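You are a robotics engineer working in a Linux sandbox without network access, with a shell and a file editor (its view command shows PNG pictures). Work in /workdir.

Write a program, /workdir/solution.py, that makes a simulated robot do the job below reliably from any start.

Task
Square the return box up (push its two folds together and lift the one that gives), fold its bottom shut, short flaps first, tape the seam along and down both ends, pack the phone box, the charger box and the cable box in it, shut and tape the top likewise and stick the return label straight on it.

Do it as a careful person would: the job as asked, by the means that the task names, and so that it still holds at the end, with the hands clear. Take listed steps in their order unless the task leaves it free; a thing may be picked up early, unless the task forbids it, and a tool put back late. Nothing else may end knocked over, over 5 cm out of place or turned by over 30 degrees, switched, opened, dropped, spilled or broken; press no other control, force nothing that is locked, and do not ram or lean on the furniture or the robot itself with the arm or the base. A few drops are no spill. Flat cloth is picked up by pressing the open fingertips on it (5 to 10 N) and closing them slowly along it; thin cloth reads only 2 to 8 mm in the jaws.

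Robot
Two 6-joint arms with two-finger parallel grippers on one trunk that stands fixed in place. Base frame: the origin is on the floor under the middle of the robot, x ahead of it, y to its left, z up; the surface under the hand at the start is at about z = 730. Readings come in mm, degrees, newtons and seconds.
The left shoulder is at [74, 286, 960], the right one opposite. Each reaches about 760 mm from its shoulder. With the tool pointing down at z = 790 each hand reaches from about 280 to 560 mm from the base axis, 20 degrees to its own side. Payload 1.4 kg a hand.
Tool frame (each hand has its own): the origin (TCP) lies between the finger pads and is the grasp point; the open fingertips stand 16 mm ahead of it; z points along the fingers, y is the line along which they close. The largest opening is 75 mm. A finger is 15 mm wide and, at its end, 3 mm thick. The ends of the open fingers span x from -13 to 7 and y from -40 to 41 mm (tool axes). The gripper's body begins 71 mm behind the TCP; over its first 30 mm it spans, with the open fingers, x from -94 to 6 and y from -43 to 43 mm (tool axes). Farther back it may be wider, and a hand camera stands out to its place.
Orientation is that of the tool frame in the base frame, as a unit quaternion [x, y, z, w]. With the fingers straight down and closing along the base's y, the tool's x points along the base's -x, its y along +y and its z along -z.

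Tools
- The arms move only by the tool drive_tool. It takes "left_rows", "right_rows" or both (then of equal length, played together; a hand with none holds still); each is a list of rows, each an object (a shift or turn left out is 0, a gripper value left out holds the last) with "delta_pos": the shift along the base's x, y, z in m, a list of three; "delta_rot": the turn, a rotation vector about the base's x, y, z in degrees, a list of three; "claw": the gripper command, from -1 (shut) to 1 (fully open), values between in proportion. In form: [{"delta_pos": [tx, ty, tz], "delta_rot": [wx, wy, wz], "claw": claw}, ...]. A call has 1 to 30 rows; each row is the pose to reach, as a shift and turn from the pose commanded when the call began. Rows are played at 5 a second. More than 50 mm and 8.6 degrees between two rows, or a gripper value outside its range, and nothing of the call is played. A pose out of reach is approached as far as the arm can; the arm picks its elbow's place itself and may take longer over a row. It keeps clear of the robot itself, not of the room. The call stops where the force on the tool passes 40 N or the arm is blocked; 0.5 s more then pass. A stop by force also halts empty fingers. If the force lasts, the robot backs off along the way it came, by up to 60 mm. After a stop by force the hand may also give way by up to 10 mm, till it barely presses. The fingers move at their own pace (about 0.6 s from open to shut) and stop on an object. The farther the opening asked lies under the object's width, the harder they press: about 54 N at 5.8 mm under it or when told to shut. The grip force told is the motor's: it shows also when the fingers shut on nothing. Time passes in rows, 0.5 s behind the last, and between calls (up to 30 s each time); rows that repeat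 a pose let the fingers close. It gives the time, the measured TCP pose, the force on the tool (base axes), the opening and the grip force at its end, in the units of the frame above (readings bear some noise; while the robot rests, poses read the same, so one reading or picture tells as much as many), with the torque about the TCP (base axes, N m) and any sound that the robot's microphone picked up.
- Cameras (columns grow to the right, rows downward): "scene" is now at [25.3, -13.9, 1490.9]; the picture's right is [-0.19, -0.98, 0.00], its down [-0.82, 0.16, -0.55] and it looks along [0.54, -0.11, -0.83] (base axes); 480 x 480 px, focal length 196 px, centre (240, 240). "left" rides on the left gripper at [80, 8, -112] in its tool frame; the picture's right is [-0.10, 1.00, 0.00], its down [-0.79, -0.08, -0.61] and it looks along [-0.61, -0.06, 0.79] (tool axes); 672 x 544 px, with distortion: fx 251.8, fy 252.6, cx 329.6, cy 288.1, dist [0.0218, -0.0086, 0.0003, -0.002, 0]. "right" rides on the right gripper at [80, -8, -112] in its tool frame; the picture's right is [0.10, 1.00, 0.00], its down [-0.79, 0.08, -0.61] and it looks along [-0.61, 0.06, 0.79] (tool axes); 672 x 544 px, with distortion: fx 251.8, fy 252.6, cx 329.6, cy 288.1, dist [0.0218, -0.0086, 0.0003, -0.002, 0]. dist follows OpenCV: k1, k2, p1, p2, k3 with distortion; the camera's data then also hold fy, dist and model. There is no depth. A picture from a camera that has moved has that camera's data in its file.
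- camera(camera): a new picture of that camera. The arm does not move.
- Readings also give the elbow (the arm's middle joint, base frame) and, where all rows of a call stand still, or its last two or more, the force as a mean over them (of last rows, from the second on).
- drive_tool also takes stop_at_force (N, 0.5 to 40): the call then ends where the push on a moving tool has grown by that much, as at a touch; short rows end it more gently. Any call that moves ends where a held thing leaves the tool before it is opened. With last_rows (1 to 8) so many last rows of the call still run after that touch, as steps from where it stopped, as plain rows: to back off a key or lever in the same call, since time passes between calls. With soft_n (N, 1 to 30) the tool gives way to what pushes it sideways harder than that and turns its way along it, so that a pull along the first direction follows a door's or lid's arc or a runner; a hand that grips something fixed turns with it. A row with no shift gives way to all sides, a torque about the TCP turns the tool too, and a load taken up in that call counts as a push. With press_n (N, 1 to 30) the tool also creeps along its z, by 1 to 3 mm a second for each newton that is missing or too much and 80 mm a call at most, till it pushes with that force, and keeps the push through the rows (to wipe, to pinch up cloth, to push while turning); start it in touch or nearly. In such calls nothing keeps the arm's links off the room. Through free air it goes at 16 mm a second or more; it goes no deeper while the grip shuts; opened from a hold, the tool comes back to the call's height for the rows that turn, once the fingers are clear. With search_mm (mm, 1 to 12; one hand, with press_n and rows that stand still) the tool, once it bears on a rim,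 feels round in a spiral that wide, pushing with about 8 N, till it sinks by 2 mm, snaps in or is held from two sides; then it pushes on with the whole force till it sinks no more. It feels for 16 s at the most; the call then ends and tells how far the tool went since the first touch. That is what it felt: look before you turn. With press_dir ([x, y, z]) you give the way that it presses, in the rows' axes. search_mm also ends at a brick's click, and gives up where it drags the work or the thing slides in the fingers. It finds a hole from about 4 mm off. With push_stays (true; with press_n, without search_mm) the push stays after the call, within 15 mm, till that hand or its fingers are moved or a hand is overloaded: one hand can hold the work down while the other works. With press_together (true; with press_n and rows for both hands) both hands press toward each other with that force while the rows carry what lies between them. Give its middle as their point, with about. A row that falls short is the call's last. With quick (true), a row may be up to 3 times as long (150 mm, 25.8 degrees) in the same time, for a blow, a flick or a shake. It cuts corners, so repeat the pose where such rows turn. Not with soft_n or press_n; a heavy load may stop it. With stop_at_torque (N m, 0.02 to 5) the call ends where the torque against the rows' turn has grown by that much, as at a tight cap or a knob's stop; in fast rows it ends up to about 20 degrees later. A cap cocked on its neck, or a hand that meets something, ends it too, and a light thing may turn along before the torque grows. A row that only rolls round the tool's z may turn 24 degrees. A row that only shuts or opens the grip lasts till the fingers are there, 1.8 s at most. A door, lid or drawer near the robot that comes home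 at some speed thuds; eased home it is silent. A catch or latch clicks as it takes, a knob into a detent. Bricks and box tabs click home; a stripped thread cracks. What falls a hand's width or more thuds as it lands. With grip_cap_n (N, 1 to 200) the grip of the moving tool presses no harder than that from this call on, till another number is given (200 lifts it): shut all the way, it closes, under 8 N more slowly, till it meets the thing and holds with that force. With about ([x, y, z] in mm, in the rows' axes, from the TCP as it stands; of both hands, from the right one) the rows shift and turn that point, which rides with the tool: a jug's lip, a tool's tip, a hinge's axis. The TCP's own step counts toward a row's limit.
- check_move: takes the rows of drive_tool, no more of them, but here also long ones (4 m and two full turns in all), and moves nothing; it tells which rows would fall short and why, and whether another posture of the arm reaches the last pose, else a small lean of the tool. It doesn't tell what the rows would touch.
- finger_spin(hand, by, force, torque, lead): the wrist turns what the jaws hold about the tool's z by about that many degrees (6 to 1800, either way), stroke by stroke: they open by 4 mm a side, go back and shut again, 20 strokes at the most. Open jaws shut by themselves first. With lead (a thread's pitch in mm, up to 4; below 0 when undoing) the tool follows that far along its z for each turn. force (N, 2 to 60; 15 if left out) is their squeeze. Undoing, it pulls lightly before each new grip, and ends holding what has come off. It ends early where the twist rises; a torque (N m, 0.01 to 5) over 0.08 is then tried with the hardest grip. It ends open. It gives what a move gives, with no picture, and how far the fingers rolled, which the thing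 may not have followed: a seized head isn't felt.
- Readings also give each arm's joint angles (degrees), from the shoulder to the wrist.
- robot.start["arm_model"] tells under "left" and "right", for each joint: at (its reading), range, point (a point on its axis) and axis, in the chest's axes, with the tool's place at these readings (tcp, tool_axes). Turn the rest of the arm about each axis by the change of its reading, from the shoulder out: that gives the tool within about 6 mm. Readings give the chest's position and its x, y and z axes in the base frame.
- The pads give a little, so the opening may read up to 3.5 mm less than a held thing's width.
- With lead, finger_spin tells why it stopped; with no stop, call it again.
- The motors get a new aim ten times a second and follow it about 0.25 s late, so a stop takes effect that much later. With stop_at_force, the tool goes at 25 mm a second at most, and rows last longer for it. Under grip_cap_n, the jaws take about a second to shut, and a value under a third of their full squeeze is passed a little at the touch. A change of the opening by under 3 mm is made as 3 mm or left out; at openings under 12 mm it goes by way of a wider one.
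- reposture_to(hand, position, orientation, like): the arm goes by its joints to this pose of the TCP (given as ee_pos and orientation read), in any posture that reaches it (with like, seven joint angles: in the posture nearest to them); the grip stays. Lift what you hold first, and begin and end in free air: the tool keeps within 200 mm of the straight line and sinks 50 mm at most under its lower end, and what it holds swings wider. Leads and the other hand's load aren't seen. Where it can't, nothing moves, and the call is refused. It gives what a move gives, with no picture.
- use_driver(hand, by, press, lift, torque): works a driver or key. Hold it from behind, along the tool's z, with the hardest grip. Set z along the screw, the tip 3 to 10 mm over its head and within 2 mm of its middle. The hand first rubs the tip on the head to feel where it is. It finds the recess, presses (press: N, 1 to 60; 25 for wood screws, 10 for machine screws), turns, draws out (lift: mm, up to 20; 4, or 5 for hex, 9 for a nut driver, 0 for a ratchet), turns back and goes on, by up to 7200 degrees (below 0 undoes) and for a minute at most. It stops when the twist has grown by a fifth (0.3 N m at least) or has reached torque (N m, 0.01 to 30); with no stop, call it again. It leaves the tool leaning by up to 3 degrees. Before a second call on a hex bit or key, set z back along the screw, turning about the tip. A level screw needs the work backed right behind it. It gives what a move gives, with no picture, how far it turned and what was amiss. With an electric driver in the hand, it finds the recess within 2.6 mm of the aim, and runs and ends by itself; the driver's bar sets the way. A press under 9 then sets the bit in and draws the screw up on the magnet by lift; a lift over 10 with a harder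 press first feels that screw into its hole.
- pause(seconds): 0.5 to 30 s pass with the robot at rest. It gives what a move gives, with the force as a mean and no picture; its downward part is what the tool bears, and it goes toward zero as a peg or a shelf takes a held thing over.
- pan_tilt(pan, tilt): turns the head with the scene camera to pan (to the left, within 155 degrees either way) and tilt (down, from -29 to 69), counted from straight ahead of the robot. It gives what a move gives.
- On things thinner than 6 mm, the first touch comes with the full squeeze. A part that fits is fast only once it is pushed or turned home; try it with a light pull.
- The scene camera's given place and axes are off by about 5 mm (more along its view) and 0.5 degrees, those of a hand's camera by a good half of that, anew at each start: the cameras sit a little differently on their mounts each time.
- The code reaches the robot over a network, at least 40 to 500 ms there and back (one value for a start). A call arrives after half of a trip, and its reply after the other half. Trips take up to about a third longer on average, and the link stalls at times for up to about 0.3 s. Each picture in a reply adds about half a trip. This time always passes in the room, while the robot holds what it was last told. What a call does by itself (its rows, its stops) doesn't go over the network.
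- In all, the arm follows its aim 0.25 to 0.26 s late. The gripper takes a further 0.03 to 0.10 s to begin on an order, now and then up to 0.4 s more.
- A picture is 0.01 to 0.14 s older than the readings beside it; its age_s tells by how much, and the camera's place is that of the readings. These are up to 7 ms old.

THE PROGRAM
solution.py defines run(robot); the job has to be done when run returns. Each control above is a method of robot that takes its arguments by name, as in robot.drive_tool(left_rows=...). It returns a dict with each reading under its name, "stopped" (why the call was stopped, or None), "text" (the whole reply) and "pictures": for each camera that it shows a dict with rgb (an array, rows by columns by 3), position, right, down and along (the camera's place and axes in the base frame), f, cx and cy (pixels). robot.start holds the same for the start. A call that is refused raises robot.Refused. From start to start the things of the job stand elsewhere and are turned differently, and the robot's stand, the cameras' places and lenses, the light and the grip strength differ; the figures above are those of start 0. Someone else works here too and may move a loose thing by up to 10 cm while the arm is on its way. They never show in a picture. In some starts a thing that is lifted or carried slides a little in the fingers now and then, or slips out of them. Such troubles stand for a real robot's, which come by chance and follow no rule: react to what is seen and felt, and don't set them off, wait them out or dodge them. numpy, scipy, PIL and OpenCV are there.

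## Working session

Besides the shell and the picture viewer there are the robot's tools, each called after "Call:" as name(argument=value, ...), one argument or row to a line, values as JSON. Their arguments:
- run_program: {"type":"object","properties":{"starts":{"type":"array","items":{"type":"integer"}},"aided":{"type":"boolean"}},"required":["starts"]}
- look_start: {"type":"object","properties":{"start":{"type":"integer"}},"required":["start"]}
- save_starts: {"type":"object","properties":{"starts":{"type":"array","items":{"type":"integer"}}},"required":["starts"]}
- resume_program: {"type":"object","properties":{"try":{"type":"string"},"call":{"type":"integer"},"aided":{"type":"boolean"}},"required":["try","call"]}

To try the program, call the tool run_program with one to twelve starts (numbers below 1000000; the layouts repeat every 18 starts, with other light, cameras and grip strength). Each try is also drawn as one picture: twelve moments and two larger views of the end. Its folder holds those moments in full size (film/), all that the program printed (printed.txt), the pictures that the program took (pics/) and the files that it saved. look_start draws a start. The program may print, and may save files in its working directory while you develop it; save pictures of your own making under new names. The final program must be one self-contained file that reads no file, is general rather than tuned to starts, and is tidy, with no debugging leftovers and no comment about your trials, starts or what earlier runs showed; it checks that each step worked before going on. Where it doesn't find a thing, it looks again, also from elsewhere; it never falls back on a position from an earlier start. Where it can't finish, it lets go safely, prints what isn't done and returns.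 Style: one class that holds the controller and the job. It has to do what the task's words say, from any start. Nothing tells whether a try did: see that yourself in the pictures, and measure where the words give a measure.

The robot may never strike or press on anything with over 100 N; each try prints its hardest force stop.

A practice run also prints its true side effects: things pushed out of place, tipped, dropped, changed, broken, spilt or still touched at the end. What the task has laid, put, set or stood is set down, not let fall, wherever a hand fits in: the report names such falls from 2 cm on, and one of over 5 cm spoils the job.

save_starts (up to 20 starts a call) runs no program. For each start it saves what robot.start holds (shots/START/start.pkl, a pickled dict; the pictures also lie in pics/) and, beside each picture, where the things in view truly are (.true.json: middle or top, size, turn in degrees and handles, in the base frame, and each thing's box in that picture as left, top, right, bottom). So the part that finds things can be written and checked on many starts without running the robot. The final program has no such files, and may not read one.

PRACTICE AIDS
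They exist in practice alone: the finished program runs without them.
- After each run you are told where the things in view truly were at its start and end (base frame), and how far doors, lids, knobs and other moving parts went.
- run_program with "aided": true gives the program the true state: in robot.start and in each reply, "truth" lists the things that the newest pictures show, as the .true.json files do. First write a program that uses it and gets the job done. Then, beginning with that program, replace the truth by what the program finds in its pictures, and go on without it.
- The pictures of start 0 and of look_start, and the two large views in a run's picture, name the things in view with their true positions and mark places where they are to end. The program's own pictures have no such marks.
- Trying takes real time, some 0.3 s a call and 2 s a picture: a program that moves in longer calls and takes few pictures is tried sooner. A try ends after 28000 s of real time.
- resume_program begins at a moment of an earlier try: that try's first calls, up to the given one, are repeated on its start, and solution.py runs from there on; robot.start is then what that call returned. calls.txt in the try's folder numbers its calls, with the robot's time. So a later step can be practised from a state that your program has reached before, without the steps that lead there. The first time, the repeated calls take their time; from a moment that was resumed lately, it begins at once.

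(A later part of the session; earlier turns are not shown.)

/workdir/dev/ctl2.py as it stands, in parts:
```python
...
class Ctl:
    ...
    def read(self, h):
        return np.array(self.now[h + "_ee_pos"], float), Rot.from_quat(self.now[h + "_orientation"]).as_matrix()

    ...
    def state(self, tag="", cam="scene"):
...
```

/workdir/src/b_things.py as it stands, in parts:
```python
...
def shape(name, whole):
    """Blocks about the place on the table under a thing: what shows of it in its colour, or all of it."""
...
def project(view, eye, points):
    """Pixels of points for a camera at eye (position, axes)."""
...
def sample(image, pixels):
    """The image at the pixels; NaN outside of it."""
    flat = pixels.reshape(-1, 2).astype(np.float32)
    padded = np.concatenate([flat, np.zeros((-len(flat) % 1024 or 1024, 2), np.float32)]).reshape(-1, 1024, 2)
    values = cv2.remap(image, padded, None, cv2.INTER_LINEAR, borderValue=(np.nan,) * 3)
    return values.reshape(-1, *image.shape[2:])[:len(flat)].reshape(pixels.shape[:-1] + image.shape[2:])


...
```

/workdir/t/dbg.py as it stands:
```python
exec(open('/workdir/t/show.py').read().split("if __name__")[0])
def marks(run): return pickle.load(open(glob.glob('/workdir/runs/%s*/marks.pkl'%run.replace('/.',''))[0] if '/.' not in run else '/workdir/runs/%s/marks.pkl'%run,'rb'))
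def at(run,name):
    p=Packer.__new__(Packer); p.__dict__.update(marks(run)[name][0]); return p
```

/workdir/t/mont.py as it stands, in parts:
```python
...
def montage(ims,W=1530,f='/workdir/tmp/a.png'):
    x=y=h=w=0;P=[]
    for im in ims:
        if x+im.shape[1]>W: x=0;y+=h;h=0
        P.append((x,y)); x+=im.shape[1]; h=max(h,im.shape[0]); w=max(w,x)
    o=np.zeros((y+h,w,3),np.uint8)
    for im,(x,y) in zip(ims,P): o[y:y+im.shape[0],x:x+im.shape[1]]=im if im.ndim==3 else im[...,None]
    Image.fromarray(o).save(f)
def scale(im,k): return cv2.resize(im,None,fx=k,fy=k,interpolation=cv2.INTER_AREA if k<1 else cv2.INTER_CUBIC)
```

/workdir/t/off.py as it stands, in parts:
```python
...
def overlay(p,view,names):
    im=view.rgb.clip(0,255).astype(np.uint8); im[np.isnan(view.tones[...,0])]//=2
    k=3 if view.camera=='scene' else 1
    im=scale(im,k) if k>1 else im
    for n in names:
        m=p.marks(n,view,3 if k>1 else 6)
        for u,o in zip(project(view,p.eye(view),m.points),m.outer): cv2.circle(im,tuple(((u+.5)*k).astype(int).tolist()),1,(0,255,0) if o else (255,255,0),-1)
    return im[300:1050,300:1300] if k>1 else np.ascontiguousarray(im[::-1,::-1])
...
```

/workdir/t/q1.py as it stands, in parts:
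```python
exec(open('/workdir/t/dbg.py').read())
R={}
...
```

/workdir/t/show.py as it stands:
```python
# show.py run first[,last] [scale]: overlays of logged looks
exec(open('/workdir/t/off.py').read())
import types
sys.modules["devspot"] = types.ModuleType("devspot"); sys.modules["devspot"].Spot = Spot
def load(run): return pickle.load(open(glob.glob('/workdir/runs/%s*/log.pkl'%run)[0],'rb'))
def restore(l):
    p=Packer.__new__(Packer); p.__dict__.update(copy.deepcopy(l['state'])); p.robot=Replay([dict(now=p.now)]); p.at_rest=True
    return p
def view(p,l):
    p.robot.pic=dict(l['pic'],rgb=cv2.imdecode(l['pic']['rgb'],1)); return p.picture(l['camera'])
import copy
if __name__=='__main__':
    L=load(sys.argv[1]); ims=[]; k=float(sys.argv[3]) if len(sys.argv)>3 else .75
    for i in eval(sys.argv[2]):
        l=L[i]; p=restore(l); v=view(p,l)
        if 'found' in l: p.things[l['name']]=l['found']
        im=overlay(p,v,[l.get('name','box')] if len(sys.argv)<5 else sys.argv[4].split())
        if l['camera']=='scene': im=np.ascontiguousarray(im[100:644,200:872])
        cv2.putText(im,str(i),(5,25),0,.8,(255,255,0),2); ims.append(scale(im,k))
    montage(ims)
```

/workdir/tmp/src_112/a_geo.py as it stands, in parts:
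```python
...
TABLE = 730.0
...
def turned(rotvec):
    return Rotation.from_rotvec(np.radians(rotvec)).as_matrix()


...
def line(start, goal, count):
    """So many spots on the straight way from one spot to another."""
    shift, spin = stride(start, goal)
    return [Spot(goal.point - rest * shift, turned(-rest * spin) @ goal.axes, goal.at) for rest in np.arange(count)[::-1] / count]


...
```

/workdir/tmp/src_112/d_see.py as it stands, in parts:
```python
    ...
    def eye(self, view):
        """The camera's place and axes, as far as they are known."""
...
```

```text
@ charger2 427 look#88 charger  447 209 -83 | err 6 16 -1 | exp -5 -15 0 | 0.57 54
look#89 charger  447 206 -82 | err 7 14 0 | exp 0 2 -1 | 0.61 56
TROUBLE 435 RuntimeError('the fingers missed the charger') ['pack:1597', 'take:1004']
   review 0.94 s 90 -1 1 -2 0; 0.90 s 90 -1 1 -2 0; l[-2 0 1] w55.4 r[0 0 1] w74.8
@ charger3 451 look#94 charger  453 209 -82 | err 7 16 0 | exp -4 -14 0 | 0.61 54
TROUBLE 456 RuntimeError('the fingers missed the charger') ['pack:1597', 'take:1004']
   review 0.94 s 90 -1 1 -2 0; 0.90 s 90 -1 1 -1 0; l[-2 -1 2] w55.2 r[0 2 1] w74.8
@ charger4 472 look#99 charger  443 209 -82 | err -8 16 0 | exp 18 -15 2 | 0.65 43
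look#100 charger  459 210 -82 | err 8 16 -1 | exp -16 -1 1 | 0.67 52
look#101 charger  444 207 -82 | err -7 14 0 | exp 15 2 0 | 0.57 49
TROUBLE 481 RuntimeError('the charger does not stay in its place') ['pack:1597', 'take:999']
ERR 481 KeyboardInterrupt() [('script', 1950), ('work', 1734), ('attempt', 1929)]
end 481 t938 cpu 52 pics 102 14:14:42 14:38:53

start 114: the program ran to its end; ended at 1234 s after 631 calls; force stops 0; side effects: none; picture: runs/113_start114/film.png
truly, at the start (base frame, mm): phone box middle [638.0, 191.0, 745.0], turned -12.0 degrees; return box inside top [376.0, -199.0, 804.0], turned -94.0 degrees; charger box middle [382.0, 44.0, 747.0], turned 104.0 degrees; cable box middle [536.0, -25.0, 743.0], turned -6.0 degrees; return label middle [661.0, 28.0, 805.0], turned -90.0 degrees; return box left bottom flap middle [340.0, -171.0, 738.0], turned to 0.0 degrees (shut 90.0, open 0.0); return box front bottom flap middle [334.0, -196.0, 732.0], turned to 0.0 degrees (shut 90.0, open 0.0); return box back bottom flap middle [325.0, -336.0, 741.0], turned to 0.0 degrees (shut 90.0, open 0.0); return box left wall middle [417.0, -176.0, 738.0], turned to 2.0 degrees (shut 90.0, open 0.0); return box back wall middle [406.0, -341.0, 741.0], turned to 178.0 degrees (shut 90.0, open 0.0); return box left top flap middle [494.0, -181.0, 738.0], turned to 0.0 degrees (shut 90.0, open 0.0); return box front top flap middle [496.0, -206.0, 732.0], turned to 0.0 degrees (shut 90.0, open 0.0); return box back top flap middle [488.0, -346.0, 741.0], turned to 0.0 degrees (shut 90.0, open 0.0)
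truly, at the end (base frame, mm): return box middle [489.0, -99.0, 777.0], turned -48.0 degrees; return label middle [461.0, -138.0, 825.0], turned -139.0 degrees; red tape gun middle [535.0, -567.0, 759.0], turned 26.0 degrees; return box back top flap middle [410.0, -172.0, 823.0], turned to 90.0 degrees (shut 90.0, open 0.0)
truly, parts that move: return box left bottom flap turns from 90 (shut) to 0 (open) degrees: 0 at the start, 0 to 117.1 on the way, 89.7 at the end; return box front bottom flap turns from 90 (shut) to 0 (open) degrees: 0 at the start, -0.6 to 90.3 on the way, 90 at the end; return box back bottom flap turns from 90 (shut) to 0 (open) degrees: 0 at the start, -28.7 to 90.3 on the way, 90 at the end; return box left wall turns from 90 (shut) to 0 (open) degrees: 2 at the start, 2 to 135 on the way, 89.8 at the end; return box back wall turns from 90 (shut) to 0 (open) degrees: 178 at the start, 45 to 178 on the way, 90.2 at the end; return box left top flap turns from 90 (shut) to 0 (open) degrees: 0 at the start, 0 to 103.3 on the way, 89.7 at the end; return box front top flap turns from 90 (shut) to 0 (open) degrees: 0 at the start, -21.2 to 90 on the way, 90 at the end; return box back top flap turns from 90 (shut) to 0 (open) degrees: 0 at the start, -10.7 to 90.3 on the way, 90 at the end
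@ survey0 0 gauge [-0.9  0.1  0.1] share 0.87
@ square_up0 53 @ stand_up0 178 @ crease0 196 @ seal0 265 @ lay_down0 330 @ stand_up1 347 look#70 box  486 -127 -75 90 -4 1 3 -3 | err 19 2 12 180 -4 1 2 -3 | exp 2 0 0 | 0.96 75
@ phone0 365 @ charger0 382 @ cable0 399 @ crease1 416 @ seal1 501 @ peel_label0 567 @ lay_label0 585 @ press_label0 599 @ put_gun_back0 615 The box is folded, packed, taped and labelled.
end 631 t1234 cpu 53 pics 132 14:15:45 14:48:02
```

```bash
cd /workdir; python3 - <<'E'
exec(open('/workdir/t/dbg.py').read())
ims=[]
for run,idx in (('113_start118',(90,94,91)),('113_start120',(57,61,62)),('113_start113',(76,81,77))):
    L=load(run)
    for i in idx:
        l=L[i]; p=restore(l); v=view(p,l)
        im=overlay(p,v,[])
        if l['camera']=='scene': im=np.ascontiguousarray(scale(im,.72)[:544,:672]); im=np.pad(im,((0,544-im.shape[0]),(0,0),(0,0)))
        cv2.putText(im,'%s %d n%d'%(run[9:],i,l['n']),(5,25),0,.8,(255,255,0),2); ims.append(scale(im,.8))
montage(ims)
E
grep -n 'look#7[3-9]\|look#80' runs/113_start113/full.txt | cut -c1-150
```

```text
104:371 look#73 box  357 -7 -117 90 2 -1 1 0 | err 1 0 0 0 2 -1 0 0 | exp 2 -1 0 | 0.85 195
107:382 look#76 charger  466 213 90 | err 3 2 0 | exp -2 -1 0 | 1.00 56Traceback (most recent call last):
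  File "<stdin>", line 1, in <module>
  File "<string>", line 1, in <module>
  File "<string>", line 2, in <module>
  File "<string>", line 2, in <module>
ModuleNotFoundError: No module named 'data'
```

View /workdir/tmp/a.png

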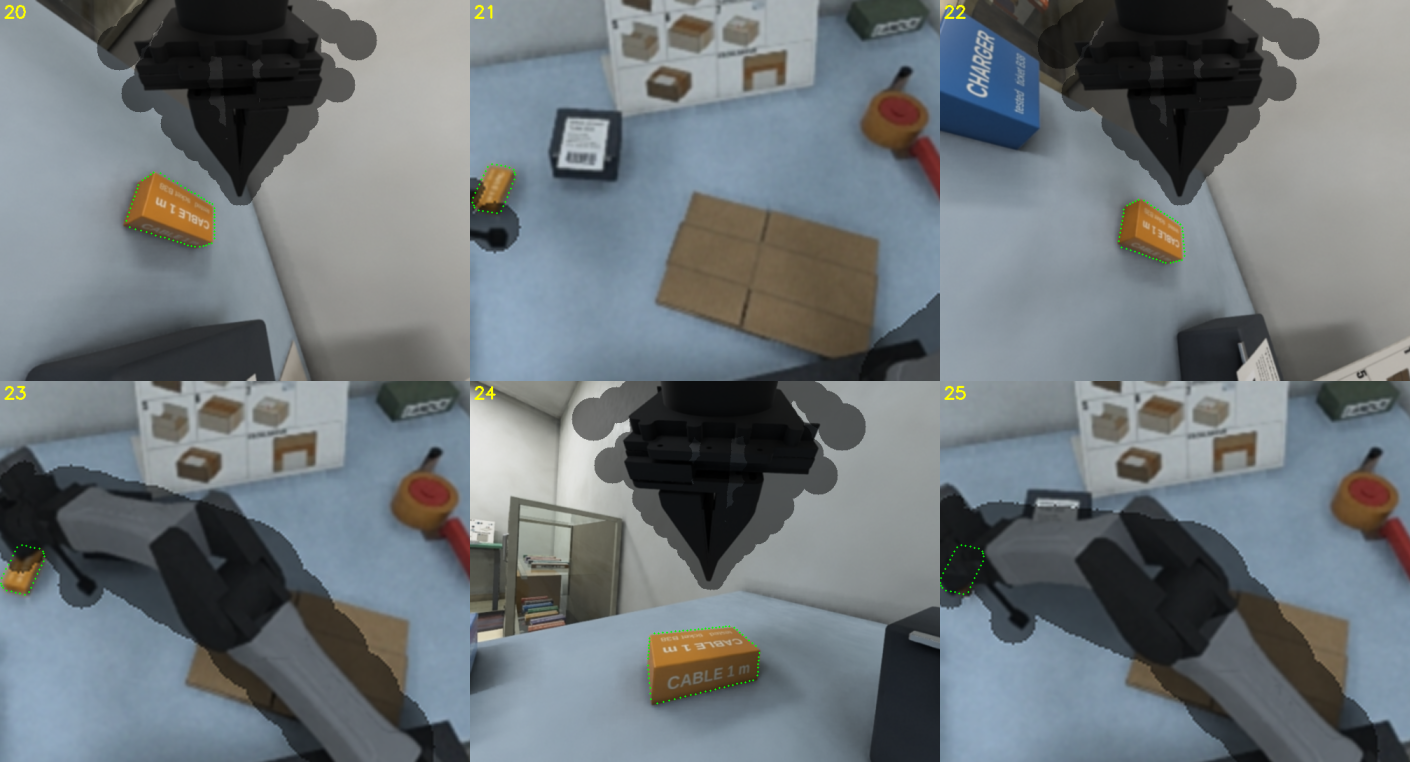

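```bash
cd /workdir/t && cat > q1.py <<'E'
exec(open('/workdir/t/dbg.py').read())
ims=[]
for run,idx in (('113_start118',(90,94,91)),('113_start120',(57,61,62)),('113_start113',(76,81,77))):
    L=load(run)
    for i in idx:
        l=L[i]; p=restore(l); v=view(p,l)
        im=overlay(p,v,[])
        if l['camera']=='scene': im=np.ascontiguousarray(scale(im,.72)[:544,:672]); im=np.ascontiguousarray(np.pad(im,((0,544-im.shape[0]),(0,0),(0,0))))
        cv2.putText(im,'%s %d n%d'%(run[9:],i,l['n']),(5,25),0,.8,(255,255,0),2); ims.append(scale(im,.8))
montage(ims)
E
python3 q1.py; cat mont.py
```

```text
import sys,pickle,cv2,numpy as np
from PIL import Image
def montage(ims,W=1530,f='/workdir/tmp/a.png'):
    x=y=h=w=0;P=[]
    for im in ims:
        if x+im.shape[1]>W: x=0;y+=h;h=0
        P.append((x,y)); x+=im.shape[1]; h=max(h,im.shape[0]); w=max(w,x)
    o=np.zeros((y+h,w,3),np.uint8)
    for im,(x,y) in zip(ims,P): o[y:y+im.shape[0],x:x+im.shape[1]]=im if im.ndim==3 else im[...,None]
    Image.fromarray(o).save(f)
def scale(im,k): return cv2.resize(im,None,fx=k,fy=k,interpolation=cv2.INTER_AREA if k<1 else cv2.INTER_CUBIC)
```

View /workdir/tmp/a.png

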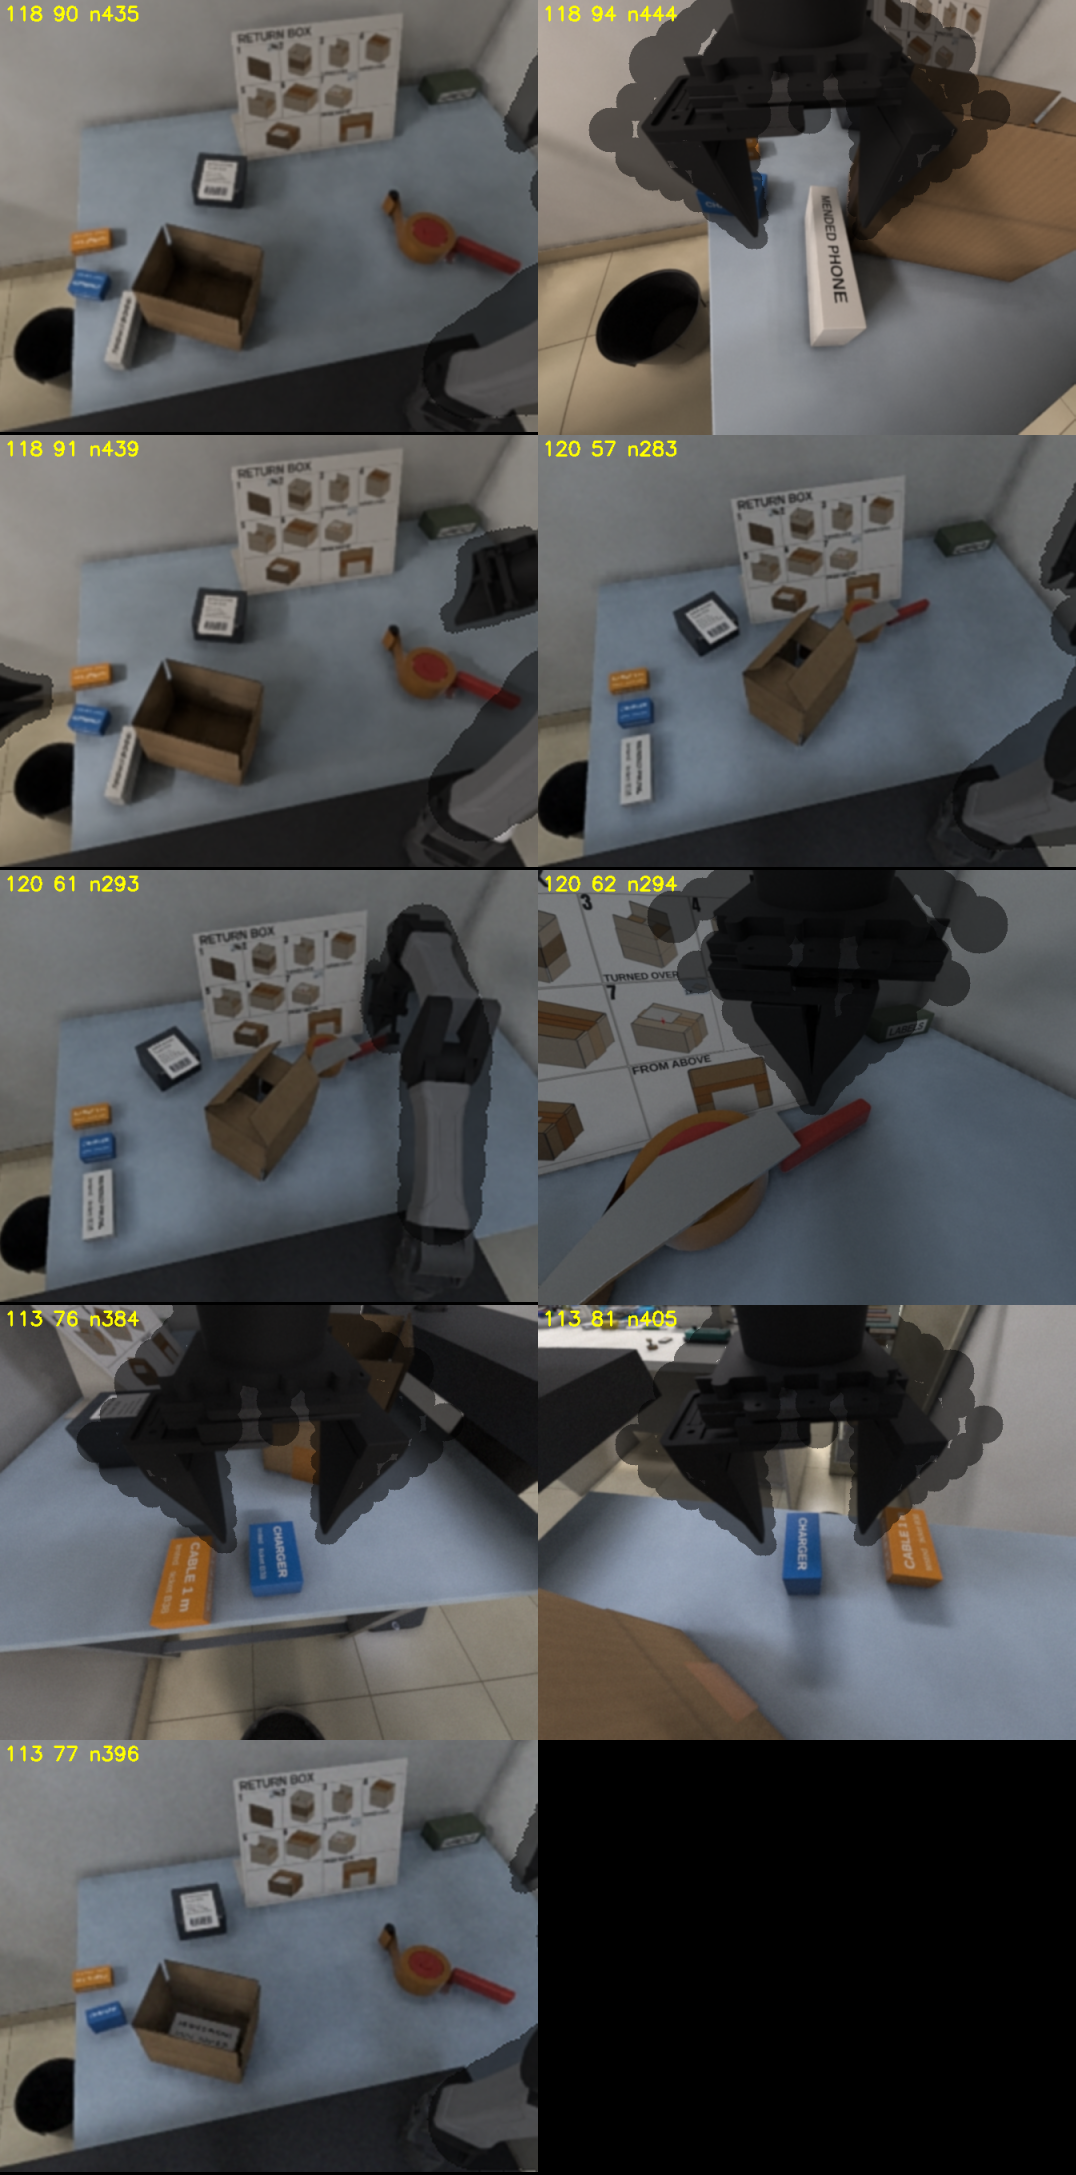

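```bash
cd /workdir/t && cat > q1.py <<'E'
exec(open('/workdir/t/dbg.py').read())
ims=[]
def plan(p,v,state,z,k=2.2):
    g=np.stack(np.meshgrid(np.arange(-175,175,1/k),np.arange(110,-110,-1/k),z),-1)[:,:,0]
    im=np.nan_to_num(sample(v.rgb,project(v,p.eye(v),g@turned(state[2]*Z).T+[*state[:2],TABLE])))
    im=np.ascontiguousarray((im*1.6).clip(0,255).astype(np.uint8))
    for x in range(-150,151,50): cv2.line(im,(int((x+175)*k),0),(int((x+175)*k),999),(0,255,0) if x else (255,255,0),1)
    for y in range(-100,101,50): cv2.line(im,(0,int((110-y)*k)),(999,int((110-y)*k)),(0,255,0) if y else (255,255,0),1)
    return im
L=load('113_start120')
print([(i,l['camera'],l.get('name'),np.round(l.get('truth',[0])[:3])) for i,l in enumerate(L) if i>54 and i<64])
for i,st,z in ((62,(604,-400,106),55),(60,(604,-400,106),55)):
    l=L[i]; p=restore(l); v=view(p,l); ims.append(plan(p,v,st,z))
for i in [i for i,l in enumerate(L) if l.get('name')=='gun' and l['camera']=='right'][:3:2]:
    l=L[i]; p=restore(l); v=view(p,l); ims.append(plan(p,v,l['found'],54))
montage(ims,1600)
E
python3 q1.py
```

```text
[(55, 'right', 'box', array([ 430., -153.,  -48.])), (56, 'right', 'gun', array([ 391., -540.,   47.])), (57, 'scene', None, array([0])), (58, 'scene', None, array([0])), (59, 'left', None, array([0])), (60, 'right', None, array([0])), (61, 'scene', 'gun', array([ 604., -400.,  106.])), (62, 'right', 'gun', array([ 604., -400.,  106.])), (63, 'scene', None, array([0]))]
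```

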